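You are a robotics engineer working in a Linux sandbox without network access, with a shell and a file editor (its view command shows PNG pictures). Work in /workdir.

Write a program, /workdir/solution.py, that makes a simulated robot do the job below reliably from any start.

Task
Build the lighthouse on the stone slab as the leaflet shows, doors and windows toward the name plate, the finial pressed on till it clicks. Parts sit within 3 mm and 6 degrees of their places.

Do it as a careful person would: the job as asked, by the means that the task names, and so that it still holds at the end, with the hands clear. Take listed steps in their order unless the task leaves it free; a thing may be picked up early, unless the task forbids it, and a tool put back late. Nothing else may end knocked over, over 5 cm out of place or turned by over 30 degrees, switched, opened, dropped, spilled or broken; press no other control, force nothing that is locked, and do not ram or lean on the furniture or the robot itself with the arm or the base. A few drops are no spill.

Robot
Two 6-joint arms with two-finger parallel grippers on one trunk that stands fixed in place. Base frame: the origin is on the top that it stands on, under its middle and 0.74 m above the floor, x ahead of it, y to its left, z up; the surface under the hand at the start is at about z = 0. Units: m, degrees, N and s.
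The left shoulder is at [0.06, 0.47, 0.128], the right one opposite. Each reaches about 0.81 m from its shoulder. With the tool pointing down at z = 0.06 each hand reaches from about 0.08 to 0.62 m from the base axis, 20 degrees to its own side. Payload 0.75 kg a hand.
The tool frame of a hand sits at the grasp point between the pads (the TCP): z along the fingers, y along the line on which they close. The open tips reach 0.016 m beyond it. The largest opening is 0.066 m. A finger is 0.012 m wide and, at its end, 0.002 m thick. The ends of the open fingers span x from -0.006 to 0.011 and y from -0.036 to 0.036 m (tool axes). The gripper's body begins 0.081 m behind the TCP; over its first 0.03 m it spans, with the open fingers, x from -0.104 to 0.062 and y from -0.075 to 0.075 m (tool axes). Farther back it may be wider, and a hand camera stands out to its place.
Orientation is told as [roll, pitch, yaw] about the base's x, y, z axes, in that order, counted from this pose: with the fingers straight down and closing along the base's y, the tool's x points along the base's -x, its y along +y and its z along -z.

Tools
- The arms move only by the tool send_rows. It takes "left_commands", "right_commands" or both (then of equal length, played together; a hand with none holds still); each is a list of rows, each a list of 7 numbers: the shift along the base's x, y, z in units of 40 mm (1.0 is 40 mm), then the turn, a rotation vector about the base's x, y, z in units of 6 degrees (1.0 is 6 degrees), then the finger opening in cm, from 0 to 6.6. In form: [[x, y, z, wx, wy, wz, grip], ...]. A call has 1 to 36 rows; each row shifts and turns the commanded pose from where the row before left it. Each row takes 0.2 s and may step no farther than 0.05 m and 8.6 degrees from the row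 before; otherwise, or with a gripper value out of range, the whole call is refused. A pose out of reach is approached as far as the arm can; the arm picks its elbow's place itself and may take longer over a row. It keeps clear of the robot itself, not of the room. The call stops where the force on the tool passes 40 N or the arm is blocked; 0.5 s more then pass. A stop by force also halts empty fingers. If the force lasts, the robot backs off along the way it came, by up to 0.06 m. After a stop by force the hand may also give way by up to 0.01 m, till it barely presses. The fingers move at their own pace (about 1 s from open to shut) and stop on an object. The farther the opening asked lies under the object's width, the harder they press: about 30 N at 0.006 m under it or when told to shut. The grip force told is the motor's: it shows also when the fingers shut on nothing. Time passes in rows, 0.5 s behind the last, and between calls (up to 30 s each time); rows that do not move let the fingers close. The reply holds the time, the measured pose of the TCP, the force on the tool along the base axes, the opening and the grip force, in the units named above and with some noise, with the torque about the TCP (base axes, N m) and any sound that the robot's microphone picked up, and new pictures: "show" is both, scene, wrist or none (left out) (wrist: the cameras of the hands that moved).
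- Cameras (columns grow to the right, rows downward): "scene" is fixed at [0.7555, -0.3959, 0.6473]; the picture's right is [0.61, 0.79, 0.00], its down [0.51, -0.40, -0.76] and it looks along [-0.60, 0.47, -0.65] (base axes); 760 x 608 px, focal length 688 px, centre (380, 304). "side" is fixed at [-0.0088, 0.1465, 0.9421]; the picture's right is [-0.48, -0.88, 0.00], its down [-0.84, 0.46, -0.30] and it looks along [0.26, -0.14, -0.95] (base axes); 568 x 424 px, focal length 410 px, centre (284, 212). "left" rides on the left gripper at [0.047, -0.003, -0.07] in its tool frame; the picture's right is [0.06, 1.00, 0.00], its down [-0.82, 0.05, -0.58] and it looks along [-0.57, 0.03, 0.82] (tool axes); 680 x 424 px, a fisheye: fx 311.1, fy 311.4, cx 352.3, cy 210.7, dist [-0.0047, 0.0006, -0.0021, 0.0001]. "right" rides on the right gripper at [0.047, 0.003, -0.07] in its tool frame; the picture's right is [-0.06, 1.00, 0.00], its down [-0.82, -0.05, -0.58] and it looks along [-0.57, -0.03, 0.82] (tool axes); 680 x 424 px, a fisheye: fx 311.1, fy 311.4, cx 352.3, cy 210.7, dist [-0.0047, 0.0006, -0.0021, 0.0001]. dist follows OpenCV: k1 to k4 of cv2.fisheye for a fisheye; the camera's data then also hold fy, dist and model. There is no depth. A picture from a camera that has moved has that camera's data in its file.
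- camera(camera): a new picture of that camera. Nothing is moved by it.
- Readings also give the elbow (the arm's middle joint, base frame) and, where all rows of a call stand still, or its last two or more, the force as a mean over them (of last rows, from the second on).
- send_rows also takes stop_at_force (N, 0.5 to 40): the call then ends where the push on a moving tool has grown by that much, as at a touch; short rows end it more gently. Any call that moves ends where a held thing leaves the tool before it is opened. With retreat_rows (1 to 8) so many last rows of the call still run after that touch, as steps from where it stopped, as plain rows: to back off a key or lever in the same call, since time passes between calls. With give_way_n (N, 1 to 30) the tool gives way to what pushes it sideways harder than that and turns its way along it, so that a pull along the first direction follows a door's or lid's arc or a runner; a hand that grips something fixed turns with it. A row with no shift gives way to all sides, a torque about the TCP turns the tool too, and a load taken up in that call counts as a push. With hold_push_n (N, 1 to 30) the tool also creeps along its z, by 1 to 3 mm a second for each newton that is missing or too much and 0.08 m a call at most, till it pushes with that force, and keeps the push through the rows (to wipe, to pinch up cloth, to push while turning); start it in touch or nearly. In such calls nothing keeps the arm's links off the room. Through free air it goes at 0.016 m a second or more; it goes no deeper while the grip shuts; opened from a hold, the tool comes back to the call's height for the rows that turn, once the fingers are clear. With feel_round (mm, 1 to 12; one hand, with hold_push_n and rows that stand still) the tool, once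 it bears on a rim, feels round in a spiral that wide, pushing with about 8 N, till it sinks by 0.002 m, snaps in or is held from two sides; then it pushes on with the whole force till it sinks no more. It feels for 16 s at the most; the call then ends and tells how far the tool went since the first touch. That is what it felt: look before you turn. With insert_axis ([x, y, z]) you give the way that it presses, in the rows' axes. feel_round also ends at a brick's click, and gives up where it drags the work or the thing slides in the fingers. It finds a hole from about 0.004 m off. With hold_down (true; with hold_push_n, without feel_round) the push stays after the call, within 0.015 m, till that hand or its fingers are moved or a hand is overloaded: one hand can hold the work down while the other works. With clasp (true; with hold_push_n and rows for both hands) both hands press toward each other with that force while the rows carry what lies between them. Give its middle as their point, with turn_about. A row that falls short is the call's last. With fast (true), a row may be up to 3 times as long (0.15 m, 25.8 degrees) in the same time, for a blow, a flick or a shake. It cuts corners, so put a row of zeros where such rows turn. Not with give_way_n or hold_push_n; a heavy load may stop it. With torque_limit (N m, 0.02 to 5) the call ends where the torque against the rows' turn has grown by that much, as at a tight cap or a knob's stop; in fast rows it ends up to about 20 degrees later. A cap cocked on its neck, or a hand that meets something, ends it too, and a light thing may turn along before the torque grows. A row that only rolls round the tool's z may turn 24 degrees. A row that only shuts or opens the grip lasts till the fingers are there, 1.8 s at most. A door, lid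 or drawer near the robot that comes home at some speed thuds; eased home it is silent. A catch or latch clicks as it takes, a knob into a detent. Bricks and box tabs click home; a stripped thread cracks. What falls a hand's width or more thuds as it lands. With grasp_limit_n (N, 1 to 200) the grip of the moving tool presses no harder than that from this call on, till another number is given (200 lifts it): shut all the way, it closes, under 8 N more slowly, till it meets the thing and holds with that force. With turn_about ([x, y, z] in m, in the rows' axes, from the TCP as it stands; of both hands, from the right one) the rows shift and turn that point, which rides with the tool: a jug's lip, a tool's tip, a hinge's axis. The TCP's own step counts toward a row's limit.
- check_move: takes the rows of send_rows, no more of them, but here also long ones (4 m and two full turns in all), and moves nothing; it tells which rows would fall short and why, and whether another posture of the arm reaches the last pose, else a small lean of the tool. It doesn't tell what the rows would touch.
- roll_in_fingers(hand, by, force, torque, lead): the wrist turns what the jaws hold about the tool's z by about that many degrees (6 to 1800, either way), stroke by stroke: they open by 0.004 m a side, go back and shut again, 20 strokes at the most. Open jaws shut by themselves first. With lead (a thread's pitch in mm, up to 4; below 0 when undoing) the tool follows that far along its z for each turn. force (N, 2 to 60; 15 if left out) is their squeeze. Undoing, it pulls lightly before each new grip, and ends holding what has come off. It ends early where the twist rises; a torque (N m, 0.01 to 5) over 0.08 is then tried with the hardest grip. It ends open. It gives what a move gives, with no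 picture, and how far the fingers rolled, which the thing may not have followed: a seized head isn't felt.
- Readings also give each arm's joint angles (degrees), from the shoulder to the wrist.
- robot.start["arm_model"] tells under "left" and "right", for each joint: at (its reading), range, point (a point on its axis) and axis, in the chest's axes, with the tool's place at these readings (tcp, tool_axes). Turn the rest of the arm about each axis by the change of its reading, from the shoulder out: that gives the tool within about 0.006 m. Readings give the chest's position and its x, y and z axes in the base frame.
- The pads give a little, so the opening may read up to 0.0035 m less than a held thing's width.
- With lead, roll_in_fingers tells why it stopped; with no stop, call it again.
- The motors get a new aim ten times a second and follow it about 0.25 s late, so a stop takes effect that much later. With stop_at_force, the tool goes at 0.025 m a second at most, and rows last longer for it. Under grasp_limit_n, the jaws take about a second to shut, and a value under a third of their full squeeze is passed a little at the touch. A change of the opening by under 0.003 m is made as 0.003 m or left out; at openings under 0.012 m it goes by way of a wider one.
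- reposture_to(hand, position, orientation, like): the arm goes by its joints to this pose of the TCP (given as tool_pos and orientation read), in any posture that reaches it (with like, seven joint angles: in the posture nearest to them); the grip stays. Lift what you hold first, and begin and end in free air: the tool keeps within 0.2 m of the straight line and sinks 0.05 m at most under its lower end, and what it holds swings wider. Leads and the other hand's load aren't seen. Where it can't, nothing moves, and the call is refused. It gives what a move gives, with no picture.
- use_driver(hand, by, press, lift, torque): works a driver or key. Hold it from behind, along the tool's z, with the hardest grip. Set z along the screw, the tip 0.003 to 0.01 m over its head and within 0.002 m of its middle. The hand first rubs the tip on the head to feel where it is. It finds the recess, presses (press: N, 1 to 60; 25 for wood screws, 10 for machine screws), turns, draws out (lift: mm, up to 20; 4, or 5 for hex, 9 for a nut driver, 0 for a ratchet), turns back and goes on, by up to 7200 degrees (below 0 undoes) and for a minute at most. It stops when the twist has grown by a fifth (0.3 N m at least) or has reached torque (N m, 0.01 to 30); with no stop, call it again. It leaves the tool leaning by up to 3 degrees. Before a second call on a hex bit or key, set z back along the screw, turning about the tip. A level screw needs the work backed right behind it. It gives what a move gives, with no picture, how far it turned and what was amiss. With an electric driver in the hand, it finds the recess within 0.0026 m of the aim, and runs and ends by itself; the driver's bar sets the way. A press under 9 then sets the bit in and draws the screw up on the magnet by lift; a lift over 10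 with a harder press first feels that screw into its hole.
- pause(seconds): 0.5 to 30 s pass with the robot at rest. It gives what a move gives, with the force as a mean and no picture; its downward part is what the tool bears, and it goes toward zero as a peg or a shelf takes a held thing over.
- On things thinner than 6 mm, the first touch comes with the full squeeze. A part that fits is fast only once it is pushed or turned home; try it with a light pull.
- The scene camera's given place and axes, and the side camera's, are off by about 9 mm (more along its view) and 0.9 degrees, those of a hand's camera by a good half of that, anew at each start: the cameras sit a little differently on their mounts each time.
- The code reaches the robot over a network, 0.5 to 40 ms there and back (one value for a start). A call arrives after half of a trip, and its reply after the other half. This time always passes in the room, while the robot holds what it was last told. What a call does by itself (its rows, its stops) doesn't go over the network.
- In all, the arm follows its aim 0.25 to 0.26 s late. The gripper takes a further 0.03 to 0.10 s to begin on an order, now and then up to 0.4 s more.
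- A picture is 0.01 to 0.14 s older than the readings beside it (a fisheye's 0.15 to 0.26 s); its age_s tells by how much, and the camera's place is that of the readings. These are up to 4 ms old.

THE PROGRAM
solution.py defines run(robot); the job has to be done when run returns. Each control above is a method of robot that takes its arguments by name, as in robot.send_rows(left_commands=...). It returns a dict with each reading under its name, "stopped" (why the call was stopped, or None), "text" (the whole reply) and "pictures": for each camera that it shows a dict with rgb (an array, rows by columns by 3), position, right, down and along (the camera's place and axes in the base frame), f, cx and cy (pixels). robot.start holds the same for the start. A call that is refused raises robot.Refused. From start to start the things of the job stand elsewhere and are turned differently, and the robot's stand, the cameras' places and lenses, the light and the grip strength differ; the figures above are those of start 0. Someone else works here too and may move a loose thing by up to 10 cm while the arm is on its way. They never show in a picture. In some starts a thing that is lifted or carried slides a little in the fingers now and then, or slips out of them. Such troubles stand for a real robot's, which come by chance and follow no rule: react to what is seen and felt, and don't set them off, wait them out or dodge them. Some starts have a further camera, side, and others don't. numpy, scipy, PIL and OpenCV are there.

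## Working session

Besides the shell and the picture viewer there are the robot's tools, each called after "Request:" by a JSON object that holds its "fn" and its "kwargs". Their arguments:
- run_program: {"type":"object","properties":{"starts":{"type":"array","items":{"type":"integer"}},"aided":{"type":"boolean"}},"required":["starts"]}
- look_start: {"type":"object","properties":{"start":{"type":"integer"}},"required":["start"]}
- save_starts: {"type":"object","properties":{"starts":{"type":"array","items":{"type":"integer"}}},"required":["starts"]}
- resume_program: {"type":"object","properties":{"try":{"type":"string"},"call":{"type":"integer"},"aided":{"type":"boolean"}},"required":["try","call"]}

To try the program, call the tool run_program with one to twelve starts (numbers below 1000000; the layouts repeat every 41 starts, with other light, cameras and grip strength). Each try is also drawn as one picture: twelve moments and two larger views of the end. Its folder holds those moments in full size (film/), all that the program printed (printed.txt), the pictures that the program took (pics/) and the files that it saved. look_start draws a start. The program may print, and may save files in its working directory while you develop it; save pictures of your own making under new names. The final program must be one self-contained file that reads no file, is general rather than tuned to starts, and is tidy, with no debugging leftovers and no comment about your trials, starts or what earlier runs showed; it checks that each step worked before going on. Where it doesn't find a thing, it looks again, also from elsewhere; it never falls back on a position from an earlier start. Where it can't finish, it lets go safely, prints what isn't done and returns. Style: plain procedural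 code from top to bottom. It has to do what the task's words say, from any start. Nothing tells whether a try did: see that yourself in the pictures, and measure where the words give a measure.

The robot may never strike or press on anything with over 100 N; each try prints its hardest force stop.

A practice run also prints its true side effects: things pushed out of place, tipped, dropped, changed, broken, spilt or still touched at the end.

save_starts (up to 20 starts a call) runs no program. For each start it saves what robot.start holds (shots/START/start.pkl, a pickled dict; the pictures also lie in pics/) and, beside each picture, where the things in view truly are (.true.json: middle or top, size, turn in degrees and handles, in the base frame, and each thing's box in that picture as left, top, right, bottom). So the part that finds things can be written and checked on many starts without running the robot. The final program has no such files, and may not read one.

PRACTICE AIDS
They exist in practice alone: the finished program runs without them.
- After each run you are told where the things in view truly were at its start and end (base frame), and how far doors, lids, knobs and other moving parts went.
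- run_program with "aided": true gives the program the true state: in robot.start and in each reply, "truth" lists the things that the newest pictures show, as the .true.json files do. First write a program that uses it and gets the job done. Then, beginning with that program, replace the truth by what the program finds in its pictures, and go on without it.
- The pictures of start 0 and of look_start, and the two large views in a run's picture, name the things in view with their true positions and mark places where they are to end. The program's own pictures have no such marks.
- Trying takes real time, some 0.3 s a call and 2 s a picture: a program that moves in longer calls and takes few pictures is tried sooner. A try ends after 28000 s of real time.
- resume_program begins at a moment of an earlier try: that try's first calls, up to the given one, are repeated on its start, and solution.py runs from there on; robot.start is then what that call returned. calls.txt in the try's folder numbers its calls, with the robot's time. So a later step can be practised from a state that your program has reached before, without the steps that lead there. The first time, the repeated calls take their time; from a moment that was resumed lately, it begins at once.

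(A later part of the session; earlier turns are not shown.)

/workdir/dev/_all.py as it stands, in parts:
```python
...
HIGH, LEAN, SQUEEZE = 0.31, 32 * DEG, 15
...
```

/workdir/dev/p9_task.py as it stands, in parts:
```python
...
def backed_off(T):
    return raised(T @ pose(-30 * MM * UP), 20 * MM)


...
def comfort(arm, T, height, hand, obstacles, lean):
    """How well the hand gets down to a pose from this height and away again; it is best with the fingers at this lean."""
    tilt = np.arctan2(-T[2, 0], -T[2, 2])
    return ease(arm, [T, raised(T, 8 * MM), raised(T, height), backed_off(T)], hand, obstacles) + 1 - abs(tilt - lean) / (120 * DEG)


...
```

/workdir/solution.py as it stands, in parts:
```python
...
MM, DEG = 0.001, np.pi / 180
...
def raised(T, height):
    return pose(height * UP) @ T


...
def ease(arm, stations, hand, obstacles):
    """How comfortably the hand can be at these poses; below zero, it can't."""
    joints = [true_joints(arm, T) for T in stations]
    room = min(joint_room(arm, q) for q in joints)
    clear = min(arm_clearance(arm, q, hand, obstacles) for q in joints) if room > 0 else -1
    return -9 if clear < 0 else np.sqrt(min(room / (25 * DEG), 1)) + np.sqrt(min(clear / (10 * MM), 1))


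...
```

```bash
cd /workdir; cat dev/p8_search.py
```

```text
# ---------------------------------------------------------------- finding things

def tones(rgb):
    """Brightness and two measures of hue, on a log scale."""
    logs = np.log(np.asarray(rgb, np.float32) + 10)
    return logs.mean(-1), logs[..., 0] - logs[..., 1], logs[..., 2] - logs[..., 1]


def paint_map(view, paint):
    """For each pixel, how well it passes for this paint in light or shade."""
    if paint not in view:
        (light, red, blue), (full, red0, blue0) = tones(cv2.GaussianBlur(view["rgb"], (0, 0), 0.7)), tones(PALETTE[paint])
        low, high = BRIGHTNESS.get(paint, (-0.7, 0.3))
        hue = np.hypot(red - red0, blue - blue0) / (0.05 + 0.22 * np.hypot(red0, blue0))
        view[paint] = np.exp(-0.5 * hue ** 2 - 0.5 * ((light - full - (light - full).clip(low, high)) / 0.08) ** 2).astype(np.float32)
    return view[paint]


def balance_colours(arm, view):
    """Set the camera's gains so that the grey table comes out as in the palette."""
    pixels = view["rgb"][(view["free"] > 0) & (rays_of(view, pixel_grid(view))[..., 2] < -0.75)]
    grey = np.median(pixels[np.hypot(*tones(pixels)[1:]) < 0.25], axis=0)
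    for _ in range(4):
        grey = np.median(pixels[np.abs(np.log((pixels + 1) / grey)).max(1) < 0.2], axis=0)
    gain = PALETTE["table"] / grey
    arm["gain"] = arm["gain"] * gain
    view.update(rgb=np.float32(view["rgb"] * gain), opponent=np.float32(view["rgb"] * gain @ OPPONENT))


def find_leaflet(world, views):
    """Place the leaflet's stand where it covers the most paper, and the least table, in these pictures."""
    leaflet, samples = world["things"]["leaflet"], []
    for view in views:
        papery = np.tanh(8 * (paint_map(view, "paper") - paint_map(view, "table"))) - paint_map(view, "tray")
        pixels = pixel_grid(view, 10)
        pixels = pixels[in_sight(view, pixels)]
        samples.append((view["T"][:3, 3], rays_of(view, pixels), sample(cv2.blur(papery, (9, 9)), pixels)))

    def uncovered(place):
        back, stand = inverse(upright(*place[:2], 0, place[2])), leaflet["shape"]["solids"][0]
        return -sum(papery[hit_block(stand, apply(back, eye), rays @ back[:3, :3].T)[0] < 9].sum() for eye, rays, papery in samples)

    best = min((differential_evolution(uncovered, [(0, 0.8), (-0.6, 0.6), (yaw - 1, yaw + 1)], popsize=10, seed=0, polish=False, tol=0.003)
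                for yaw in np.arange(0, 360, 90) * DEG), key=lambda result: result.fun)
    if -best.fun > 100:
        T = upright(*best.x[:2], 0, best.x[2])
        believe(world, leaflet, T, resting(T, 10 * MM))


def ground_under(world, xy, thing):
    """Height of the table, tray or slab that a thing would rest on at this spot."""
    for name, height in GROUNDS.items():
        base = world["things"][name]
        if base["known"] and thing["name"] in PARTS and (np.abs(apply(inverse(base["T"]), [*xy, 0])[:2]) < base["shape"]["high"][:2]).all():
            return height
    return 0.0


def others_of(world, thing):
    """The known things that don't move along with this one."""
    return [other for other in known_things(world, [thing]) if not (other["built"] and thing["name"] == "slab")]


def blobs(world, view, thing, count):
    """Spots, not taken by other things, where a patch of the thing's colour and size stands out from the ground."""
    cell, size, others = 3.5 * MM, thing["shape"]["high"] - thing["shape"]["low"], others_of(world, thing)
    level = min(size[2] / 2, 0.02) + 3 * MM
    points = np.stack(np.meshgrid(np.arange(0, 0.75, cell), np.arange(-0.55, 0.55, cell), [level], indexing="ij"), -1)[:, :, 0]
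    pixels, eye = project(view, points), view["T"][:3, 3]
    shown, seen = in_sight(view, pixels), np.zeros(points.shape[:2], np.float32)
    index = np.full(shown.shape, -2)
    index[shown] = cast(others, eye, unit(points[shown] - eye))[3]
    grounds = [-1] + [i for i, other in enumerate(others) if other["name"] in GROUNDS and thing["name"] in PARTS]
    for ground in grounds:
        values = sum(sample(paint_map(view, paint), pixels[index == ground]) for paint in KEY_PAINTS[thing["name"]].split())
        seen[index == ground] = (values - np.median(np.r_[values, 0])) * (1 if ground >= 0 else 0.7)
    sigma = min(size[:2]) / cell / 3
    score = cv2.GaussianBlur(seen, (0, 0), sigma) - 0.7 * cv2.GaussianBlur(seen, (0, 0), 2 * sigma)
    peaks = (score == cv2.dilate(score, np.ones((int(2 * sigma) + 3,) * 2))) & (score > 0.015) & np.isin(index, grounds + [-2])
    return list(points[peaks][np.argsort(-score[peaks])][:count, :2])


def overlaps(world, body):
    """Whether a part would stand where there is another one already."""
    others = [other for other in known_things(world) if other["score"] and other["name"] not in (body["name"], *GROUNDS)]
    core = middle(body) + 2 * MM * UP
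    return body["name"] in PARTS and clearance(core[None], np.zeros(1), others) < min(0.6 * body["shape"]["high"][1], core[2] - 3 * MM)


def attitudes(thing, pitch):
    """Poses over the origin in which a thing may rest: standing (pitch 0), lying (90) or upside down (180)."""
    high, R = thing["shape"]["high"], about("y", pitch * DEG)
    rest = pose((high[0] if pitch == 90 else high[2] / 2) * UP - R[:, 2] * high[2] / 2, R)
    if pitch == 90 or thing["name"] == "slab":
        turns = 360
    else:
        turns = 1 if is_round(thing) else 180
    return [upright(0, 0, 0, yaw * DEG) @ rest for yaw in range(-90, turns - 90, 15)]


def near_pose(view, body, others, radius):
    """The shift over the table, up to radius, that best puts a body's edges on those in a coarse picture, and its merit."""
    pixel = np.linalg.norm(middle(body) - view["T"][:3, 3]) / view["focal"][0]
    factor = int(np.clip(size_of(body) / pixel / 45, 1, 8))
    coarse = shrunk(view, factor)
    edges = expected_edges(coarse, [body], others, 5.0)
    if len(edges["local"]) < 8:
        return 0, body["T"]
    steps = np.arange(-radius, radius, 2.5 * factor * pixel)
    shifts = np.stack(np.meshgrid(steps - steps.mean(), steps - steps.mean(), [0]), -1).reshape(-1, 3)
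    merit = edge_merit(coarse, edges, project(coarse, apply(body["T"], edges["local"]) + shifts[:, None]), 1)[1]
    merit = merit.max(-1).sum(-1) / (len(edges["local"]) + 25)
    return merit.max(), pose(shifts[merit.argmax()]) @ body["T"]


def resting(T, sideways):
    """How uncertain the pose of a thing that rests on level ground is."""
    return [sideways, sideways, 0.3 * MM, *[0.2 * DEG if abs(T[2, 2]) > 0.9 else 3 * DEG] * 2, 15 * DEG]


def share_in_sight(view, body):
    return in_sight(view, project(view, apply(body["T"], surface_points(body["shape"], size_of(body) / 5)))).mean()


def plainness(view, body):
    """How fully and how large the picture shows a fitted body, from 0 to 1. Glass shows only from near and from the side."""
    ray = middle(body) - view["T"][:3, 3]
    pixels, slant = view["focal"][0] * size_of(body) / np.linalg.norm(ray), np.linalg.norm(np.cross(unit(ray), body["T"][:3, 2]))
    large = min(1, pixels / 55, slant / 0.4) ** 3 if body["name"] == "lantern" else min(1, pixels / 30)
    return large * min(1, body["edges"] / 70) * min(1, share_in_sight(view, body) / 0.7)


def match_from(world, arm, view, thing, T, sigma):
    """A body like the thing, fitted to the picture from a guess at its pose, with a score for how convincing that is."""
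    body, lever = dict(thing, T=T, rest=T), adjoint(inverse(arm["T"]) @ T)
    cov = spread(T, sigma) + lever @ world["cov"][arm["rows"], arm["rows"]] @ lever.T * (sigma[0] > 5 * MM and thing["name"] in GROUNDS)
    scale = view["focal"][0] / np.linalg.norm(middle(body) - view["T"][:3, 3])
    reaches = [reach for reach in (24, 16, 12, 8, 4) if reach < scale * min(size_of(body) / 8, 3 * sigma[0])]
    fit(view, [body], others_of(world, thing), [body], cov, reaches + [3, 2, 2])
    body["score"] = body["support"] * plainness(view, body)
    return body


def best_of(matches):
    return max([*matches, dict(score=0)], key=lambda match: match["score"])


def best_match(world, arm, view, thing):
    """The most convincing sight of a thing anywhere on the table in this picture."""
    others, spots, matches = others_of(world, thing), blobs(world, view, thing, 4), []
    for pitch in thing["pitches"]:
        guesses = [near_pose(view, dict(thing, T=pose((*spot, ground_under(world, spot, thing))) @ way), others, 0.25 * size_of(thing))
                   for spot in spots for way in attitudes(thing, pitch)]
        guesses = [T for _, T in sorted(guesses, key=lambda guess: -guess[0])[:16] if not overlaps(world, dict(thing, T=T))]
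        matches += [match_from(world, arm, view, thing, T, resting(T, 20 * MM)) for T in guesses[:4]]
    return best_of(matches)


def adopt(world, arm, view, thing, match):
    """Take a match as the thing's new place. The slab takes along what is built on it."""
    riders = [(part, inverse(thing["T"]) @ part["T"]) for part in known_things(world) if part["built"] and thing["name"] == "slab"]
    turn = about("z", yaw_of(match["T"] @ inverse(match["rest"])))
    believe(world, thing, pose((*match["T"][:2, 3], match["rest"][2, 3]), turn @ match["rest"][:3, :3]), resting(match["rest"], 0.1))
    thing.update(score=match["score"], faced=False)
    update(world, arm, view, [thing], (100, 3, 2), match["matches"])
    for part, T in riders:
        attach(world, part, thing, T, NUDGE / 2)


def blur_of(world, arm, view, thing):
    """By how many pixels a thing may lie off its expected place in the picture."""
    link = np.zeros((6, len(world["cov"])))
    link[:, thing["rows"]], link[:, arm["rows"]] = np.eye(6), -adjoint(inverse(arm["T"]) @ thing["T"])
    ray = (middle(thing) - view["T"][:3, 3]) @ thing["T"][:3, :3]
    across = np.cross(unit(ray), link[:3].T).T
    return np.sqrt(np.trace(across @ world["cov"] @ across.T)) / np.linalg.norm(ray) * view["focal"][0]


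def track(world, arm, view):
    """Fit all known things that the picture shows. One that should be in plain sight but isn't there loses its score."""
    for thing in world["things"].values():
        thing.update(edges=0, support=0)
    chosen = [thing for thing in known_things(world) if thing["name"] != "leaflet" and share_in_sight(view, thing) > 0.15]
    saved = [mover["T"] for mover in world["movers"]], [each["offsets"] for each in world["arms"].values()], world["cov"]
    while chosen:
        reach = 4 + 3 * max(blur_of(world, arm, view, thing) for thing in chosen)
        update(world, arm, view, chosen, [r for r in (48, 32, 20, 12, 7) if r < 1.4 * reach] + [4, 2])
        failed = [thing for thing in chosen if thing["support"] < ENOUGH and thing["edges"]]
        if not failed:
            break
        for thing in failed:
            thing["score"] *= plainness(view, thing) < 0.7
        chosen = [thing for thing in chosen if thing["support"] >= ENOUGH]
        for mover, T in zip(world["movers"], saved[0]):
            mover["T"] = T
        for each, offsets in zip(world["arms"].values(), saved[1]):
            each["offsets"] = offsets
        world["cov"], view["T"] = saved[2], arm["T"] @ arm["mount"]
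    for thing in chosen:
        if plainness(view, thing) > 0.7:
            thing["score"] = max(thing["score"], thing["support"] * plainness(view, thing))


def search(world, arm, view, names, wanted=None):
    """Look in a picture for those of these things that aren't surely found, and for a better fit of the wanted one."""
    for thing in map(world["things"].get, names):
        if not thing["built"] and not is_held(world, thing) and (thing["score"] < SURE or thing is wanted):
            match = best_match(world, arm, view, thing)
            rival = thing["support"] * plainness(view, thing) if thing is wanted else thing["score"]
            if match["score"] > max(FOUND.get(thing["name"], 0.33), 1.15 * rival):
                adopt(world, arm, view, thing, match)


def find_pane(world, arm, view, part):
    """If the picture shows a standing part's door or windows, turn its believed pose so that they lie there."""
    panes = [solid["edges"].reshape(-1, 3) for solid in part["shape"]["solids"] if "edges" in solid and PAINTS[solid["paint"]] == "blue"]
    local = np.array([(x, pane[:, 1].min() + MM, z) for pane in panes for x in np.linspace(pane[:, 0].min(), pane[:, 0].max(), 8)[1:-1]
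                      for z in np.linspace(pane[:, 2].min(), pane[:, 2].max(), 6)[1:-1]])
    poses = np.array([part["T"] @ upright(0, 0, 0, yaw * DEG) for yaw in range(0, 360, 3 if is_round(part) else 180)])
    points, eye = np.array([apply(T, local) for T in poses]), view["T"][:3, 3]
    pixels, rays = project(view, points), unit(points - eye)
    depth = cast(known_things(world), eye, rays.reshape(-1, 3))[0].reshape(points.shape[:2])
    shown = in_sight(view, pixels) & (depth > np.linalg.norm(points - eye, axis=-1) - 8 * MM) & ((rays * poses[:, None, :3, 1]).sum(-1) > 0.25)
    _, red, blue = tones(sample(view["rgb"], pixels))
    evidence = (shown * (blue - red).clip(0, 0.4)).mean(1)
    if evidence.max() > 0.15:
        attach(world, part, part, inverse(part["T"]) @ poses[evidence.argmax()], [0, 0, 0, 0, 0, 4 * DEG])
        update(world, arm, view, [part], (4, 3, 2))
        part["faced"] = True


def check_load(world, arm, view):
    """Refit what the hand holds from several guesses, in case it has slid or swung in the fingers."""
    part, pads, loose = arm["holds"], arm["T"] @ pose(PAD), [3 * MM] * 3 + [6 * DEG] * 2 + [2 * DEG]
    kept = match_from(world, arm, view, part, part["T"], [0.7 * MM] * 3 + [DEG] * 3)
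    guesses = [raised(pads @ pose(R=about("y", swing * DEG)) @ inverse(pads) @ part["T"], -drop * MM)
               for drop, swing in ((0, 0), (7, 0), (2, 14), (2, -14))]
    slid = best_of(match_from(world, arm, view, part, T, loose) for T in guesses)
    if slid["score"] > max(1.3 * kept["score"], ENOUGH):
        attach(world, part, arm, inverse(arm["T"]) @ slid["T"], loose)


def study(world, arm, view, wanted=None):
    """Learn all that a picture tells about the hand and the things."""
    if arm["holds"] is not None:
        check_load(world, arm, view)
    track(world, arm, view)
    search(world, arm, view, [*GROUNDS, *SEARCH_ORDER], wanted)
    for part in known_things(world):
        if has_front(part) and part["score"] and part["T"][2, 2] > 0.9 and not part["faced"]:
            find_pane(world, arm, view, part)


def look(world, arm, wanted=None):
    study(world, arm, take_view(world, arm), wanted)


def look_at(world, point, azimuth, distance, slant):
    """Have whichever hand can do it most easily look at a point, in about this direction."""
    options = []
    for arm in world["arms"].values():
        (points, room), obstacles = hand_and_load(arm), known_things(world, [arm["holds"]])
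        for turn in (0, -20, 20, -40, 40):
            for lean in (0, -15, 15):
                T = camera_pose(arm, point, distance, azimuth + turn * DEG, slant + lean * DEG)
                merit = ease(arm, [T], (points, room + 15 * MM), obstacles) - (abs(turn) + abs(lean)) / 70 - 0.4 * arm["parked"]
                options.append((merit, arm, T))
    merit, arm, T = max(options, key=lambda option: option[0])
    if merit > -5:
        take_turn(world, arm)
        travel(world, arm, T)
        look(world, arm)


def find(world, thing, everywhere=True):
    """Look for a thing where it was and where the others are, from three sides. If that fails, distrust all that is believed
    of the loose parts and look all over the table, for the thing in any attitude. Tells whether it was found."""
    near = [each["T"][:3, 3] * [1, 1, 0] for each in (thing, *map(world["things"].get, list(GROUNDS)[::-1])) if each["T"][:3, 3].any()]
    far = [np.array([x, y, 0]) for y in (-0.1, 0.1, -0.35, 0.35) for x in (0.2, 0.5)]
    for spots, azimuths in ((near, (0, -120, 120)), (near + far, (60, -60, 180)))[:1 + everywhere]:
        if spots is not near and not thing["score"] and thing["name"] in PARTS:
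            thing["pitches"] = PITCHES
            for part in map(world["things"].get, PARTS):
                if not part["built"]:
                    part.update(known=False, score=0)
        for azimuth in azimuths:
            for spot in spots:
                if not thing["score"]:
                    look_at(world, spot, azimuth * DEG, 0.28 if thing["name"] in PARTS else 0.36, 35 * DEG)
    return thing["score"] > 0


def find_front(world, part):
    """Look round a standing part till its door or window has been seen."""
    for turn in (90, -90, 0, 180):
        if has_front(part) and part["score"] and part["T"][2, 2] > 0.9 and not part["faced"]:
            look_at(world, middle(part), yaw_of(part["T"]) + turn * DEG, 0.2, 50 * DEG)


def survey(world):
    """Get to know the hands' errors and the table, first from high above and then tray by tray."""
    arms, things, views = list(world["arms"].values()), world["things"], []
    for arm in arms:
        calibrate_camera(world, arm)
        send(world, arm, [raised(arm["command"], HIGH - arm["T"][2, 3])])
    for arm in arms:
        views.append((arm, take_view(world, arm)))
        balance_colours(*views[-1])
    for arm in arms:
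        side = np.sign(arm["shoulder"][1])
        travel(world, arm, camera_pose(arm, np.array([0.34, 0.17 * side, 0]), 0.4, 90 * DEG * side, 0))
    for arm in arms:
        view = take_view(world, arm)
        views.append((arm, view))
        balance_colours(arm, view)
        if things["slab"]["known"] and (match := best_match(world, arm, view, things["slab"]))["score"] > 0.3:
            update(world, arm, view, [things["slab"]], (100, 3, 2), match["matches"])
        track(world, arm, view)
        search(world, arm, view, GROUNDS)
    for arm, view in views:
        view["T"] = true_tool(arm, view["q"]) @ arm["mount"]
    find_leaflet(world, [view for _, view in views])
    for arm, view in views[2:]:
        view["T"] = arm["T"] @ arm["mount"]
        study(world, arm, view)
    for tray in (things["tray"], things["other tray"]):
        if tray["known"]:
            look_at(world, tray["T"][:3, 3], 0, 0.28, 35 * DEG)
```

```bash
cd /workdir; cat dev/p9_task.py
```

```text
# ---------------------------------------------------------------- planning a part's way

def step_of(base, spot, level, depth, grip, turns=0, clear=None):
    return dict(base=base, seat=pose(np.array([*spot, level]) * MM), depth=depth * MM, grip=grip * MM, turns=turns,
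                clear=(clear or depth) * MM)


# What each part stands on, where and how high, how deep it fits, how high it is gripped, and in how many turns it looks right.
STEPS = {
    "cottage": step_of("slab", SQUARE_PAD, 24, 7.4, 21, turns=1),
    "roof": step_of("cottage", (0, 0), 24.2, 7.8, 18, turns=2),
    "life ring": step_of("slab", BOLLARD, 24, 22, 12),
    "door drum": step_of("slab", ROUND_PAD, 24, 7.4, 25, turns=1),
    "wide red drum": step_of("door drum", (0, 0), 36.2, 7.8, 25),
    "window drum": step_of("wide red drum", (0, 0), 36.2, 7.8, 25, turns=1),
    "narrow red drum": step_of("window drum", (0, 0), 36.2, 7.8, 25),
    "gallery": step_of("narrow red drum", (0, 0), 36.2, 7.8, 13),
    "lamp": step_of("gallery", (0, 0), 12.7, 8.1, 20),
    "lantern": step_of("gallery", (0, 0), 12.7, 8.1, 25, clear=27),
    "dome": step_of("lantern", (0, 0), 28.4, 7.1, 14),
    "finial": step_of("dome", (0, 0), 26.6, 6.5, 12),
}


def seat_of(world, part, yaw):
    """The pose that a part is to have, turned as near to this yaw as it may be."""
    step = STEPS[part["name"]]
    base = world["things"][step["base"]]
    if step["turns"]:
        front = yaw_of((base if step["turns"] == 2 else world["things"]["slab"])["T"])
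        yaw = yaw + wrap(front - yaw, 2 * np.pi / step["turns"])
    return upright(*apply(base["T"], step["seat"][:3, 3]), yaw)


def misfit(world, part):
    """The step that would take a part to its seat."""
    return difference(seat_of(world, part, yaw_of(part["T"])), part["T"])


def is_seated(world, part):
    error = misfit(world, part)
    return np.hypot(*error[:2]) < 2.5 * MM and abs(error[2]) < 2.5 * MM and np.hypot(*error[3:5]) < 4 * DEG and abs(error[5]) < 4 * DEG


def seats_for(world, part):
    return [seat_of(world, part, yaw) for yaw in np.linspace(0, 2 * np.pi, STEPS[part["name"]]["turns"] or 24, endpoint=False)]


def rests_for(world, part, pitch):
    """Poses, standing or lying, at the freest spot of each tray."""
    others, rests = [other for other in known_things(world, [part]) if other["name"] in PARTS], []
    grid = np.array([(x, y, TRAY_FLOOR) for x in range(-60, 61, 15) for y in range(-60, 61, 15)]) * MM
    for tray in (world["things"]["tray"], world["things"]["other tray"]):
        spots = apply(tray["T"], grid)
        room = np.min([0.1 - np.abs(grid[:, :2]).max(1)]
                      + [np.hypot(*(spots - middle(other))[:, :2].T) - 0.4 * size_of(other) for other in others], axis=0)
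        ways = attitudes(part, 90) if pitch else [upright(0, 0, 0, yaw * DEG) for yaw in range(0, 360, 30)]
        if tray["known"] and room.max() > 0.4 * size_of(part):
            rests += [pose(spots[room.argmax()]) @ way for way in ways]
    return rests


def backed_off(T):
    return raised(T @ pose(-30 * MM * UP), 20 * MM)


def grips_for(part):
    """Ways to take a part as it rests, with the fingertips off the ground: the tool's pose and the width between the pads."""
    R, points = part["T"][:3, :3], apply(part["T"], surface_points(part["shape"], 3 * MM))
    level, centre = R[:, np.abs(R[2, :2]).argmin()], apply(part["T"], STEPS[part["name"]]["grip"] * UP)
    tips = surface_points(jaws(0), 2 * MM)
    for tilt in range(0, 51, 10) if R[2, 2] > 0.9 else range(-45, 46, 5):
        for turn in range(0, 360, 15 if is_round(part) and abs(R[2, 2]) > 0.9 else 90):
            axes = tool_axes(np.arctan2(level[1], level[0]) + turn * DEG, tilt * DEG)
            across = (points - centre) @ axes[:, 1]
            T = pose(centre + axes[:, 1] * (across.max() + across.min()) / 2 - axes @ PAD, axes)
            if np.ptp(across) < WIDEST - 5 * MM:
                yield raised(T, max(0, points[:, 2].min() + 2 * MM - apply(T, tips)[:, 2].min())), np.ptp(across)


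def comfort(arm, T, height, hand, obstacles, lean):
    """How well the hand gets down to a pose from this height and away again; it is best with the fingers at this lean."""
    tilt = np.arctan2(-T[2, 0], -T[2, 2])
    return ease(arm, [T, raised(T, 8 * MM), raised(T, height), backed_off(T)], hand, obstacles) + 1 - abs(tilt - lean) / (120 * DEG)


def best_goal(arm, part, grip, goals, hand, obstacles, tried):
    """The best of these poses to bring a part to with this grip, and its merit. tried keeps what has been worked out."""
    options = [(-9, None)]
    for goal in goals:
        T = goal @ grip
        key = goal[:3, 3].round(3).tobytes(), np.round(12 * T[:3, :3]).astype(int).tobytes()
        if key not in tried:
            tried[key] = comfort(arm, T, STEPS[part["name"]]["clear"] + 15 * MM, hand, obstacles, LEAN)
        options.append((tried[key] - 0.02 * abs(yaw_of(goal @ inverse(part["T"]))), goal))
    return max(options, key=lambda option: option[0])


def plan_for(world, part, goals=None):
    """The best hand and grip to take a part with, and the best of these poses to bring it to; without any, the best grip
    to press it down with. None if there is no way."""
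    obstacles, options, best = known_things(world, [part]), [], dict(merit=0)
    for T, width in grips_for(part):
        hand = hand_points(min(WIDEST, width + 10 * MM))
        options += [(comfort(arm, T, 22 * MM, hand, obstacles, 0 if goals is None else LEAN), arm, T, width, hand)
                    for arm in world["arms"].values()]
    tried = {side: {} for side in world["arms"]}
    for pick, arm, T, width, hand in sorted(options, key=lambda option: -option[0]):
        if pick < max(0, best["merit"] - 3):
            break
        grip = inverse(part["T"]) @ T
        place, goal = (3, None) if goals is None else best_goal(arm, part, grip, goals, hand, obstacles, tried[arm["side"]])
        if place > 0 and pick + place > best["merit"]:
            best = dict(merit=pick + place, arm=arm, grip=grip, width=width, goal=goal)
    return best if best["merit"] else None


# ---------------------------------------------------------------- taking and placing

def withdraw(world, arm):
    """Open the fingers and draw them back from what they were round."""
    arm["holds"] = None
    set_fingers(world, arm, max(arm["opening"], arm["width"] + 10 * MM))
    away = difference(backed_off(arm["T"]), arm["T"])
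    send(world, arm, [nudged(arm["command"], away * share) for share in (0.2, 0.5, 1)])
    set_fingers(world, arm, WIDEST)
    loosen(world)


def close_on(world, part, plan, squeeze):
    """Bring the fingers round a part, looking twice on the way, and shut them. Tells whether they hold it."""
    arm, grip, planned = plan["arm"], plan["grip"], part["T"]
    take_turn(world, arm)
    arm["opening"] = WIDEST
    arrived = travel(world, arm, backed_off(part["T"] @ grip))
    look(world, arm, None if is_seated(world, part) else part)
    moved = difference(part["T"], planned)
    if not arrived or not part["score"] or np.linalg.norm(moved[:3]) > 15 * MM or np.linalg.norm(moved[3:]) > 12 * DEG:
        return False
    arm["opening"] = min(WIDEST, plan["width"] + 10 * MM)
    sink(world, arm, arm, raised(part["T"] @ grip, 22 * MM), 2 * MM, 4 * MM)
    look(world, arm)
    if part["score"] and sink(world, arm, arm, part["T"] @ grip, 0.8 * MM, 1 * MM):
        set_fingers(world, arm, 0, grasp_limit_n=squeeze)
        if -6.5 * MM < arm["width"] - plan["width"] < 3 * MM:
            held, centre = inverse(arm["T"]) @ part["T"], STEPS[part["name"]]["grip"] * UP
            held[1, 3] += (apply(inverse(grip), centre) - apply(held, centre))[1]
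            attach(world, part, arm, held, [1 * MM] * 3 + [2 * DEG] * 2 + [DEG])
            arm.update(holds=part, held_width=arm["width"])
            return True
        arm["opening"] = min(WIDEST, plan["width"] + 10 * MM)
    withdraw(world, arm)
    doubt(world, part, resting(part["T"], 4 * MM))
    look(world, arm, part)
    return False


def lift(world, arm, height):
    """Raise what the hand holds, slowly at first."""
    send(world, arm, [raised(arm["command"], height * share) for share in (0.2, 0.5, 1)])
    loosen(world)


def in_view_of_work(world):
    """Whether the last picture showed the slab and what is built on it where they are believed to be."""
    work = [thing for thing in known_things(world) if thing["built"] or thing["name"] == "slab"]
    return sum((thing["support"] - ENOUGH) * thing["edges"] for thing in work) > 0


def fit_in(world, arm, part, yaw):
    """Carry the held part over its seat and let it down onto it, trying a little to the sides if it lands on the rim."""
    step = STEPS[part["name"]]
    if not travel(world, arm, raised(seat_of(world, part, yaw), step["clear"] + 22 * MM) @ inverse(part["T"]) @ arm["T"]):
        return False
    for attempt, aside in enumerate(np.array([(0, 0, 0), (0, 0, 0), (1, 0, 0), (-1, 0, 0), (0, 1, 0), (0, -1, 0)]) * 0.9 * MM):
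        doubt(world, part, [1.5 * MM] * 3 + [2 * DEG] * 2 + [0])
        look(world, arm)
        heights = [step["clear"] + 3 * MM] * (step["clear"] > step["depth"] and not attempt) + [step["depth"] + 7 * MM]
        for height in heights:
            if arm["holds"] is None or not in_view_of_work(world) or np.linalg.norm(misfit(world, part)[:2]) > 20 * MM:
                return False
            sink(world, arm, part, raised(seat_of(world, part, yaw_of(part["T"])), height), 0.8 * MM, 2 * MM)
        doubt(world, part, [0.3 * MM] * 3 + [0.5 * DEG] * 2 + [0])
        look(world, arm)
        if arm["holds"] is None:
            return False
        error = misfit(world, part)
        if np.hypot(*error[:2]) < 3 * MM and -error[2] > step["depth"] + MM and np.linalg.norm(error[3:]) < 3.5 * DEG:
            goal = pose(about("z", np.arctan2(-arm["T"][0, 1], arm["T"][1, 1])) @ aside) @ seat_of(world, part, yaw_of(part["T"]))
            lower(world, arm, part, goal, step["depth"])
            doubt(world, part, [0.7 * MM] * 3 + [3 * DEG] * 2 + [0])
            loosen(world)
            look(world, arm)
            if -misfit(world, part)[2] < step["depth"] - 3.5 * MM:
                return True
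        lift(world, arm, 24 * MM)
    return False


def see_on_seat(world, arm, part):
    """Look whether a part that the hand has left is on its seat, askew over it, or gone."""
    view, left_at = take_view(world, arm), part["T"]
    part["known"] = False
    track(world, arm, view)
    seat = seat_of(world, part, yaw_of(left_at))
    seat = upright(*seat[:3, 3], yaw_of(left_at))
    seated = match_from(world, arm, view, part, seat, [0.7 * MM] * 2 + [0.5 * MM] + [0.5 * DEG] * 2 + [2 * DEG])
    free = best_of(match_from(world, arm, view, part, T, [2 * MM] * 3 + [4 * DEG] * 2 + [2 * DEG]) for T in (raised(seat, 4 * MM), left_at))
    if seated["score"] > max(0.72 * free["score"], ENOUGH):
        base = world["things"][STEPS[part["name"]]["base"]]
        T = upright(*(seated["T"][:2, 3] + seat[:2, 3]) / 2, seat[2, 3], yaw_of(seated["T"]))
        attach(world, part, base, inverse(base["T"]) @ T, [0.5 * MM] * 2 + [0.2 * MM] + [0.1 * DEG] * 2 + [2 * DEG])
        part.update(score=1, faced=False)
    elif free["score"] > FOUND.get(part["name"], 0.25):
        believe(world, part, free["T"], [3 * MM] * 3 + [5 * DEG] * 3)
        part.update(score=1)
    else:
        part.update(score=0, pitches=PITCHES)
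    study(world, arm, view)


def set_down(world, arm, part, goal):
    """Put the held part down on level ground and see where it has come to rest."""
    travel(world, arm, raised(goal, 35 * MM) @ inverse(part["T"]) @ arm["T"])
    look(world, arm)
    if arm["holds"] is not None:
        sink(world, arm, part, raised(goal, 5 * MM), 3 * MM, 2 * MM)
        lower(world, arm, part, goal, 4 * MM)
        believe(world, part, goal, resting(goal, 4 * MM))
    withdraw(world, arm)
    look(world, arm, part)


def carry(world, part):
    """One go at bringing a part to its seat. Where no hand can do that, the part is put on a tray, standing if it can be,
    for the next go. Tells whether there was any way to take it."""
    direct = plan_for(world, part, seats_for(world, part))
    plan = direct or plan_for(world, part, rests_for(world, part, 0)) or plan_for(world, part, rests_for(world, part, 90))
    if plan is None:
        return False
    arm, origin = plan["arm"], part["T"]
    if close_on(world, part, plan, SQUEEZE):
        lift(world, arm, 40 * MM)
        look(world, arm)
        if direct and arm["holds"] is not None and fit_in(world, arm, part, yaw_of(plan["goal"])):
            withdraw(world, arm)
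            see_on_seat(world, arm, part)
        elif arm["holds"] is not None:
            rests = rests_for(world, part, 0) + [origin] * bool(origin[2, 3] < 0.035)
            merit, rest = best_goal(arm, part, inverse(part["T"]) @ arm["T"], rests, hand_points(arm["width"]), known_things(world, [part]), {})
            set_down(world, arm, part, plan["goal"] if not direct else rest if merit > 0 else origin)
        else:
            lift(world, arm, 30 * MM)
            set_fingers(world, arm, WIDEST)
            see_on_seat(world, arm, part)
    return True


def has_clicked(world):
    return "snap" in world["heard"] or "click" in world["heard"]


def press_home(world, part):
    """Take the seated finial between the fingers and push it straight down till it clicks. The command leads the hand by
    what the joints give under that push, and comes back the same way."""
    plan = plan_for(world, part)
    if plan is None or not close_on(world, part, plan, 200):
        return plan is not None
    arm = plan["arm"]
    J, goal, way = jacobian(arm, arm["q"]), arm["T"], [arm["command"]]
    give = J @ J[2] / (J[2] @ J[2])
    while len(way) < 32 and arm["force"][2] < 33 and not has_clicked(world):
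        if send(world, arm, [nudged(arm["command"], difference(goal, arm["T"]) * [0.35, 0.35, 0, 0.5, 0.5, 0.5] - 3 * MM * give)])["stopped"]:
            way = []
            break
        way.append(arm["command"])
    send(world, arm, way[:0:-3] + (way[1:2] or [arm["command"]]))
    withdraw(world, arm)
    see_on_seat(world, arm, part)
    return True


# ---------------------------------------------------------------- the job

def build(world, part):
    """Work on a part till it is seen to sit right. Tells whether it does."""
    if part["name"] == "finial":
        world["heard"] = ""
    for _ in range(9):
        if not (find(world, world["things"]["slab"]) and find(world, part)):
            return False
        find_front(world, part)
        if not part["score"]:
            continue
        if not is_seated(world, part):
            going = carry(world, part)
        elif part["name"] == "finial" and not has_clicked(world):
            going = press_home(world, part)
        else:
            part["built"] = True
            return True
        if not going:
            return False
    return False


def inspect(world):
    """Look at the finished work from two sides. A part that isn't seen on its seat counts as not built."""
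    slab, parts = world["things"]["slab"], [world["things"][name] for name in PARTS]
    for turn in (50, 130, -90):
        if turn > 0 or not all(part["score"] for part in parts):
            look_at(world, slab["T"][:3, 3] + 0.1 * UP, yaw_of(slab["T"]) + turn * DEG, 0.3, 55 * DEG)
    for part in parts:
        part["built"] = bool(part["score"]) and is_seated(world, part)


def run(robot):
    world = make_world(robot)
    parts = [world["things"][name] for name in PARTS]
    try:
        survey(world)
        for name in SEARCH_ORDER:
            find(world, world["things"][name], everywhere=False)
        if all(build(world, part) for part in parts):
            inspect(world)
    except robot.Refused as refusal:
        print("The robot refused a move:", refusal)
    for arm in world["arms"].values():
        park(world, arm)
    undone = [part["name"] for part in parts if not part["built"]]
    print("Not done: " + ", ".join(undone) if undone else "The lighthouse is built and the finial has clicked.")
```

```bash
cd /workdir; cat dev/mk.py dev/x_rec.py dev/x_dbg.py dev/x_resume.py dev/t_plan.py dev/mv.py; cat /tmp/f.sh; ls runs | tail -5
```

```text
import glob,sys,types
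def load(upto=9):
    src=''.join(open(f).read() for f in sorted(glob.glob('/workdir/dev/p[0-9]_*.py')) if int(f.split('/p')[-1][0])<=upto)
    open('/workdir/dev/_all.py','w').write(src)
    return src
if __name__=='__main__':
    open('/workdir/solution.py','w').write(load()+''.join(open(f).read() for f in sys.argv[1:]))


import pickle, time, traceback
class Recorder:
    def __init__(s,robot): s.r=robot; s.start=robot.start; s.Refused=robot.Refused; s.f=open('events.pkl','wb'); pickle.dump(('start',{},robot.start),s.f); s.n=0; s.t=0; s.pics=0
    def __getattr__(s,k):
        def call(**kw):
            r=getattr(s.r,k)(**kw); s.n+=1; s.pics+=len(r.get('pictures') or ()); s.last=r; s.t=r.get('t',getattr(s,'t',0)); pickle.dump((k,kw,r),s.f); s.f.flush(); return r
        return call
np.set_printoptions(precision=1,suppress=True,linewidth=200)
SC=np.array([1e3]*3+[1/DEG]*3)

_LOG=open('log.txt','w'); _W={}; _TRUTH={}
def log(*a): print(*a,file=_LOG); _LOG.flush()
_NAMES={'stone slab':'slab','black gallery':'gallery','yellow lamp':'lamp','clear lantern':'lantern','green dome':'dome','white cottage':'cottage','red roof':'roof','orange life ring':'life ring','brass finial':'finial','lighthouse leaflet':'leaflet'}
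def _tname(t): return _NAMES.get(t['name'],t['name'])
def _rel(world,part):
    b=world['things'][STEPS[part['name']]['base']]
    return difference(part['T'],seat_of(world,part,yaw_of(part['T'])))*SC if b['known'] else None
_study=study; _n=[0]
def study(world,arm,view,wanted=None):
    before=arm['T']; pb=_W.get('part') and _W['part']['T']; t0=time.process_time(); sc0={n:t['score'] for n,t in world['things'].items()}
    pickle.dump((dict({k:v for k,v in world.items() if k not in('robot','things','movers','arms')},**_slim(world)),arm['side'],view['rgb'].clip(0,255).round().astype(np.uint8),view['free']>0,{k:view[k] for k in('T','dist','focal','centre')}),open(f'w{_n[0]:03d}.pkl','wb'))
    _study(world,arm,view,wanted)
    r=world['robot']; tr={_tname(t):t for t in r.last.get('truth',[])}; _TRUTH.update(tr)
    im=view['rgb'][...,::-1].clip(0,255).astype(np.uint8).copy()
    for t in known_things(world):
        e=t.get('matches')
        if not t.get('edges') or e is None: continue
        ok=e['merit']>.2
        for u,f,m in zip(e['pixel'],e['found'],ok): cv2.circle(im,tuple(u.round().astype(int).tolist()),1,(0,255,0) if m and np.linalg.norm(u-f)<1 else (255,0,255),-1)
    im=np.ascontiguousarray(im[::-1,::-1]); p=_W.get('part')
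    cv2.putText(im,f"{_n[0]} {p and p['name']} {_W.get('stage')}",(90,416),0,.6,(0,255,255),1); cv2.imwrite(f'v{_n[0]:03d}.jpg',im)
    s=f"  V{_n[0]} {arm['side'][0]} t{r.t:.0f} c{r.n} hand{difference(arm['T'],before)*SC}"
    if p and p['known']:
        b=world['things'][STEPS[p['name']]['base']]
        s+=f" part{difference(p['T'],pb)*SC} {p.get('support',0):.2f}/{p.get('edges')} base {b.get('support',0):.2f}/{b.get('edges')}"
        if b['known'] and np.abs(_rel(world,p)[:2]).max()<30: s+=f" REL{_rel(world,p)}"
        if p['name'] in tr: s+=f" err{(middle(p)-tr[p['name']]['centre'])*1e3} tilt{tr[p['name']]['tilt']}"+(f" yaw{wrap(yaw_of(p['T'])/DEG-tr[p['name']]['yaw'],360):.0f}" if has_front(p) else '')
    log(s,['LOST '+n for n,t in world['things'].items() if sc0[n] and not t['score']] or '',f'{time.process_time()-t0:.1f}s'); _n[0]+=1
def _slim(world):
    for t in world['things'].values(): t.pop('matches',None)
    return {k:world[k] for k in('things','movers','arms')}
_adopt=adopt
def adopt(world,arm,view,thing,match):
    old=thing['score']; _adopt(world,arm,view,thing,match); tr={_tname(t):t for t in world['robot'].last.get('truth',[])}; t=tr.get(thing['name']) or _TRUTH.get(thing['name'])
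    log('    adopt',thing['name'],f"{old:.2f}>{match['score']:.2f}",middle(thing)*1e3,f"up{thing['T'][2,2]:.1f}",f"err{(middle(thing)-t['centre'])*1e3} tilt{t['tilt']}" if t else '')
_send=send
def send(world,arm,commands,**k):
    r=_send(world,arm,commands,**k)
    if r['stopped'] or r.get('heard'): log('    !! c',world['robot'].n,'stopped:',r['stopped'],'heard:',r.get('heard'),'w',arm['width'],[l for l in r['text'].split('\n') if not l.startswith(('left','right','chest','t:'))])
    if _W.get('stage')=='press_home': log('      p',arm['T'][:3,3]*1e3,rotvec(arm['T'][:3,:3]@tool_axes(0,0))/DEG,arm['force'])
    return r
_steer=steer
def steer(world,arm,body,error):
    b=body['T']; r=_steer(world,arm,body,error)
    log('      s',error*SC,'->',difference(body['T'],b)*SC,'F',arm['force'],r['stopped'] or '',r.get('sound') or r.get('sounds') or '')
    return r
def _staged(f):
    def g(world,*a,**k):
        old=_W.get('stage'); _W['stage']=f.__name__
        for x in a:
            if isinstance(x,dict) and x.get('name') in PARTS: _W['part']=x
        t0=time.process_time(); r=f(world,*a,**k); arm=a[0] if a and isinstance(a[0],dict) and 'side' in a[0] else None
        log(' ',f.__name__,_W.get('part',{}).get('name'),'=>',r if isinstance(r,(bool,np.bool_,float,str)) or r is None else (r['arm']['side'],round(r['merit'],2),'tilt',round(np.arctan2(-r['grip'][2,0],-r['grip'][2,2])/DEG)) if isinstance(r,dict) and 'merit' in r else type(r).__name__,f"w{arm['width']*1e3:.1f} q{(arm['q']/DEG).round()}" if arm else '',f'{time.process_time()-t0:.1f}s')
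        _W['stage']=old; return r
    return g
for _f in 'plan_for close_on fit_in see_on_seat set_down lower travel press_home build find_front look_at survey inspect'.split():
    if _f in globals(): globals()[_f]=_staged(globals()[_f])

_run=run
def run(robot):
    try: _run(Recorder(robot))
    except Exception: print(traceback.format_exc()); log(traceback.format_exc())
    print('calls/pics',_n[0],'cpu',round(time.process_time()))

def resumed(robot,run,i):
    w,side,rgb,free,v=pickle.load(open(f'/workdir/runs/{run}/w{i:03d}.pkl','rb'))
    for n,t in w['things'].items(): t['shape']=SHAPES[n]
    w['robot']=robot; return w,w['arms'][side]
from viz import *
import time,os; os.chdir('/workdir'); sys.path.insert(0,'/workdir')
import lib0
class Fake: pass
def make(s):
    r=Fake(); r.start=lib0.start(s); w=make_world(r); tr={tname(t):t for t in lib0.truth(s).values()}
    for n,t in tr.items():
        P=upright(*t['centre'][:2],t['foot_top_z'][0] if n in PARTS else 0,t['yaw']*DEG); believe(w,w['things'][n],P,[1e-3]*6); w['things'][n]['score']=1
    return w,tr
def desc(p): return 'NONE' if p is None else f"{p['arm']['side'][0]}{p['merit']:.1f}/{np.arctan2(-(p['goal'] @ p['grip'])[2,0],-(p['goal'] @ p['grip'])[2,2])/DEG if p['goal'] is not None else np.arctan2(-p['grip'][2,0],-p['grip'][2,2])/DEG:.0f}"
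for s in map(int,sys.argv[1:]):
    w,tr=make(s); out=f'{s}:'; t0=time.time()
    for n in PARTS:
        part=w['things'][n]
        if n=='finial' and tr[n]['tilt']>45:
            for way in attitudes(part,90)[::3]:
                part['T']=pose((*tr[n]['centre'][:2],tr[n]['centre'][2]-.007))@way
                p=plan_for(w,part,seats_for(w,part)); out+=' '+(desc(p) if p else '['+desc(plan_for(w,part,rests_for(w,part,0)) or plan_for(w,part,rests_for(w,part,90)))+']')
            p=None
        else: p=plan_for(w,part,seats_for(w,part)); out+=' '+desc(p)
        if n=='dome': out+=' |'
        part['T']=p['goal'] if p else seat_of(w,part,0); part['built']=True
    print(out,'| press',desc(plan_for(w,part)),f'{time.time()-t0:.0f}s',flush=True)
import sys,glob; sys.path.insert(0,'/workdir/dev')
from mont import mont
run=sys.argv[1]; idx=[]
for a in sys.argv[2:]:
    if '-' in a: idx+=range(int(a.split('-')[0]),int(a.split('-')[1])+1)
    else: idx.append(int(a))
f=[x for i in idx for x in glob.glob(f'/workdir/runs/{run}/v{i:03d}.jpg')]
mont(f,3 if len(f)>4 else 2,'/workdir/v/a.jpg',crop=(80,0,600,424))
cd /workdir/dev; export OMP_NUM_THREADS=1; python3 -c "import viz"; (python3 $1 011_start12 012_start0 012_start4 012_start7 012_start17 017_start1 > /tmp/o1 2>&1 &  sleep 3; python3 $1 012_start18 012_start22 012_start34 012_start39 017_start5 > /tmp/o2 2>&1; wait); cat /tmp/o1 /tmp/o2
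015_start1
016_start1
017_start1
017_start5
018_start1
```

```bash
cd /workdir; export OMP_NUM_THREADS=1; python3 - <<'E'
import re
p='dev/p9_task.py'; s=open(p).read()
s=s.replace('''def comfort(arm, T, height, hand, obstacles, lean):
    """How well the hand gets down to a pose from this height and away again; it is best with the fingers at this lean."""
    tilt = np.arctan2(-T[2, 0], -T[2, 2])
    return ease(arm, [T, raised(T, 8 * MM), raised(T, height), backed_off(T)], hand, obstacles) + 1 - abs(tilt - lean) / (120 * DEG)
''','''def comfort(arm, T, height, hand, obstacles, lean, weight):
    """How well the hand gets down to a pose from this height and away again; it is best with the fingers at this lean."""
    tilt = np.arctan2(-T[2, 0], -T[2, 2])
    return ease(arm, [T, raised(T, 8 * MM), raised(T, height), backed_off(T)], hand, obstacles) + 1 - weight * abs(tilt - lean)
''')
s=s.replace('''hand, obstacles, LEAN)
        options.append((tried''','''hand, obstacles, LEAN, 0.7)
        options.append((tried''')
s=s.replace("0 if goals is None else LEAN), arm, T, width, hand)","0 if goals is None else LEAN, 0.35), arm, T, width, hand)")
open(p,'w').write(s)
E
cd dev; python3 t_plan.py 1 2; cd ..; python3 dev/mk.py dev/x_rec.py dev/x_dbg.py; python3 -c "import ast;ast.parse(open('solution.py').read())"
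```

```text
1: r5.9/30 r5.8/30 r5.7/30 l6.0/30 l6.0/30 l6.0/30 l6.0/30 r5.7/40 r5.7/40 r5.8/40 l5.8/30 | r5.6/40 | press l5.8/10 18s
2: r5.9/30 r5.8/30 r5.7/30 l6.0/30 l6.0/30 l6.0/30 l6.0/30 r5.7/40 r5.7/40 r5.8/40 l5.8/30 | r5.1/45 r5.1/45 r5.0/60 r5.0/70 r5.0/65 r5.1/55 r5.0/50 r4.3/-75 | press l5.8/10 34s
```

Request:
{"fn": "run_program", "kwargs": {"starts": [1,2], "aided": true}}

```text
start 1: the program ran to its end; ended at 914 s after 694 calls; force stops 0; side effects: none; picture: runs/019_start1/film.png
truly, at the start (base frame, m): stone slab middle [0.313, 0.057, 0.023], turned -83.0 degrees; door drum middle [0.372, 0.335, 0.027], turned -88.0 degrees; wide red drum middle [0.27, 0.237, 0.027], turned -88.0 degrees; window drum middle [0.267, 0.332, 0.027], turned -88.0 degrees; narrow red drum middle [0.375, 0.24, 0.027], turned -88.0 degrees; black gallery middle [0.38, -0.124, 0.017], turned -93.0 degrees; yellow lamp middle [0.385, -0.187, 0.019], turned -93.0 degrees; clear lantern middle [0.377, -0.242, 0.023], turned -93.0 degrees; green dome middle [0.313, -0.118, 0.022], turned -93.0 degrees; white cottage middle [0.25, -0.125, 0.021], turned -93.0 degrees; red roof middle [0.245, -0.219, 0.021], turned -93.0 degrees; orange life ring middle [0.312, -0.238, 0.01], turned -93.0 degrees; brass finial middle [0.32, -0.178, 0.016], turned -93.0 degrees; lantern tray middle [0.315, -0.178, 0.008], turned -93.0 degrees; tower tray middle [0.323, 0.284, 0.008], turned -88.0 degrees; lighthouse leaflet middle [0.588, 0.121, 0.133], turned -81.0 degrees
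truly, at the end (base frame, m): stone slab middle [0.313, 0.057, 0.023], turned -83.0 degrees; door drum middle [0.316, 0.095, 0.046], turned -83.0 degrees; wide red drum middle [0.316, 0.096, 0.082], turned -92.0 degrees; window drum middle [0.316, 0.096, 0.118], turned -84.0 degrees; narrow red drum middle [0.316, 0.097, 0.154], turned -83.0 degrees; black gallery middle [0.316, 0.097, 0.18], turned -143.0 degrees; yellow lamp middle [0.316, 0.097, 0.195], turned -24.0 degrees; clear lantern middle [0.315, 0.097, 0.199], turned -111.0 degrees; green dome middle [0.316, 0.096, 0.227], turned -88.0 degrees; white cottage middle [0.34, 0.015, 0.04], turned -84.0 degrees; red roof middle [0.34, 0.015, 0.065], turned -84.0 degrees; orange life ring middle [0.282, 0.005, 0.029], turned -90.0 degrees; brass finial middle [0.316, 0.096, 0.247], turned -132.0 degrees; tower tray middle [0.323, 0.284, 0.008], turned -88.0 degrees; toy boat middle [0.25, 0.6, 0.018], turned -20.0 degrees; lantern tray middle [0.315, -0.178, 0.008], turned -93.0 degrees
Not done: narrow red drum
calls/pics 100 cpu 112

start 2: the program ran to its end; ended at 1037 s after 759 calls; force stops 0; side effects: none; picture: runs/019_start2/film.png
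truly, at the start (base frame, m): stone slab middle [0.34, 0.055, 0.023], turned -78.0 degrees; door drum middle [0.376, 0.354, 0.027], turned -96.0 degrees; wide red drum middle [0.262, 0.271, 0.027], turned -96.0 degrees; window drum middle [0.272, 0.365, 0.027], turned -96.0 degrees; narrow red drum middle [0.367, 0.26, 0.027], turned -96.0 degrees; black gallery middle [0.392, -0.112, 0.017], turned -90.0 degrees; yellow lamp middle [0.4, -0.175, 0.019], turned -90.0 degrees; clear lantern middle [0.395, -0.23, 0.023], turned -90.0 degrees; green dome middle [0.325, -0.11, 0.022], turned -90.0 degrees; white cottage middle [0.262, -0.12, 0.021], turned -90.0 degrees; red roof middle [0.262, -0.215, 0.021], turned -90.0 degrees; orange life ring middle [0.33, -0.23, 0.01], turned -90.0 degrees; brass finial middle [0.367, -0.187, 0.012], turned 166.0 degrees; lantern tray middle [0.33, -0.17, 0.008], turned -90.0 degrees; tower tray middle [0.322, 0.31, 0.008], turned -96.0 degrees; lighthouse leaflet middle [0.595, 0.094, 0.133], turned -98.0 degrees
truly, at the end (base frame, m): stone slab middle [0.34, 0.055, 0.023], turned -78.0 degrees; door drum middle [0.341, 0.092, 0.046], turned -78.0 degrees; wide red drum middle [0.341, 0.092, 0.082], turned -100.0 degrees; window drum middle [0.34, 0.092, 0.118], turned -78.0 degrees; narrow red drum middle [0.341, 0.092, 0.154], turned -88.0 degrees; black gallery middle [0.341, 0.091, 0.18], turned -128.0 degrees; yellow lamp middle [0.341, 0.091, 0.195], turned -13.0 degrees; clear lantern middle [0.34, 0.091, 0.199], turned -117.0 degrees; green dome middle [0.34, 0.091, 0.227], turned -94.0 degrees; white cottage middle [0.371, 0.015, 0.04], turned -78.0 degrees; red roof middle [0.37, 0.014, 0.065], turned -78.0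 degrees; orange life ring middle [0.314, 0.001, 0.029], turned -92.0 degrees; brass finial middle [0.339, 0.091, 0.248], turned 127.0 degrees; tower tray middle [0.321, 0.31, 0.008], turned -96.0 degrees; toy boat middle [0.25, 0.6, 0.018], turned -20.0 degrees; lantern tray middle [0.33, -0.17, 0.008], turned -90.0 degrees
Not done: narrow red drum
calls/pics 108 cpu 140
```

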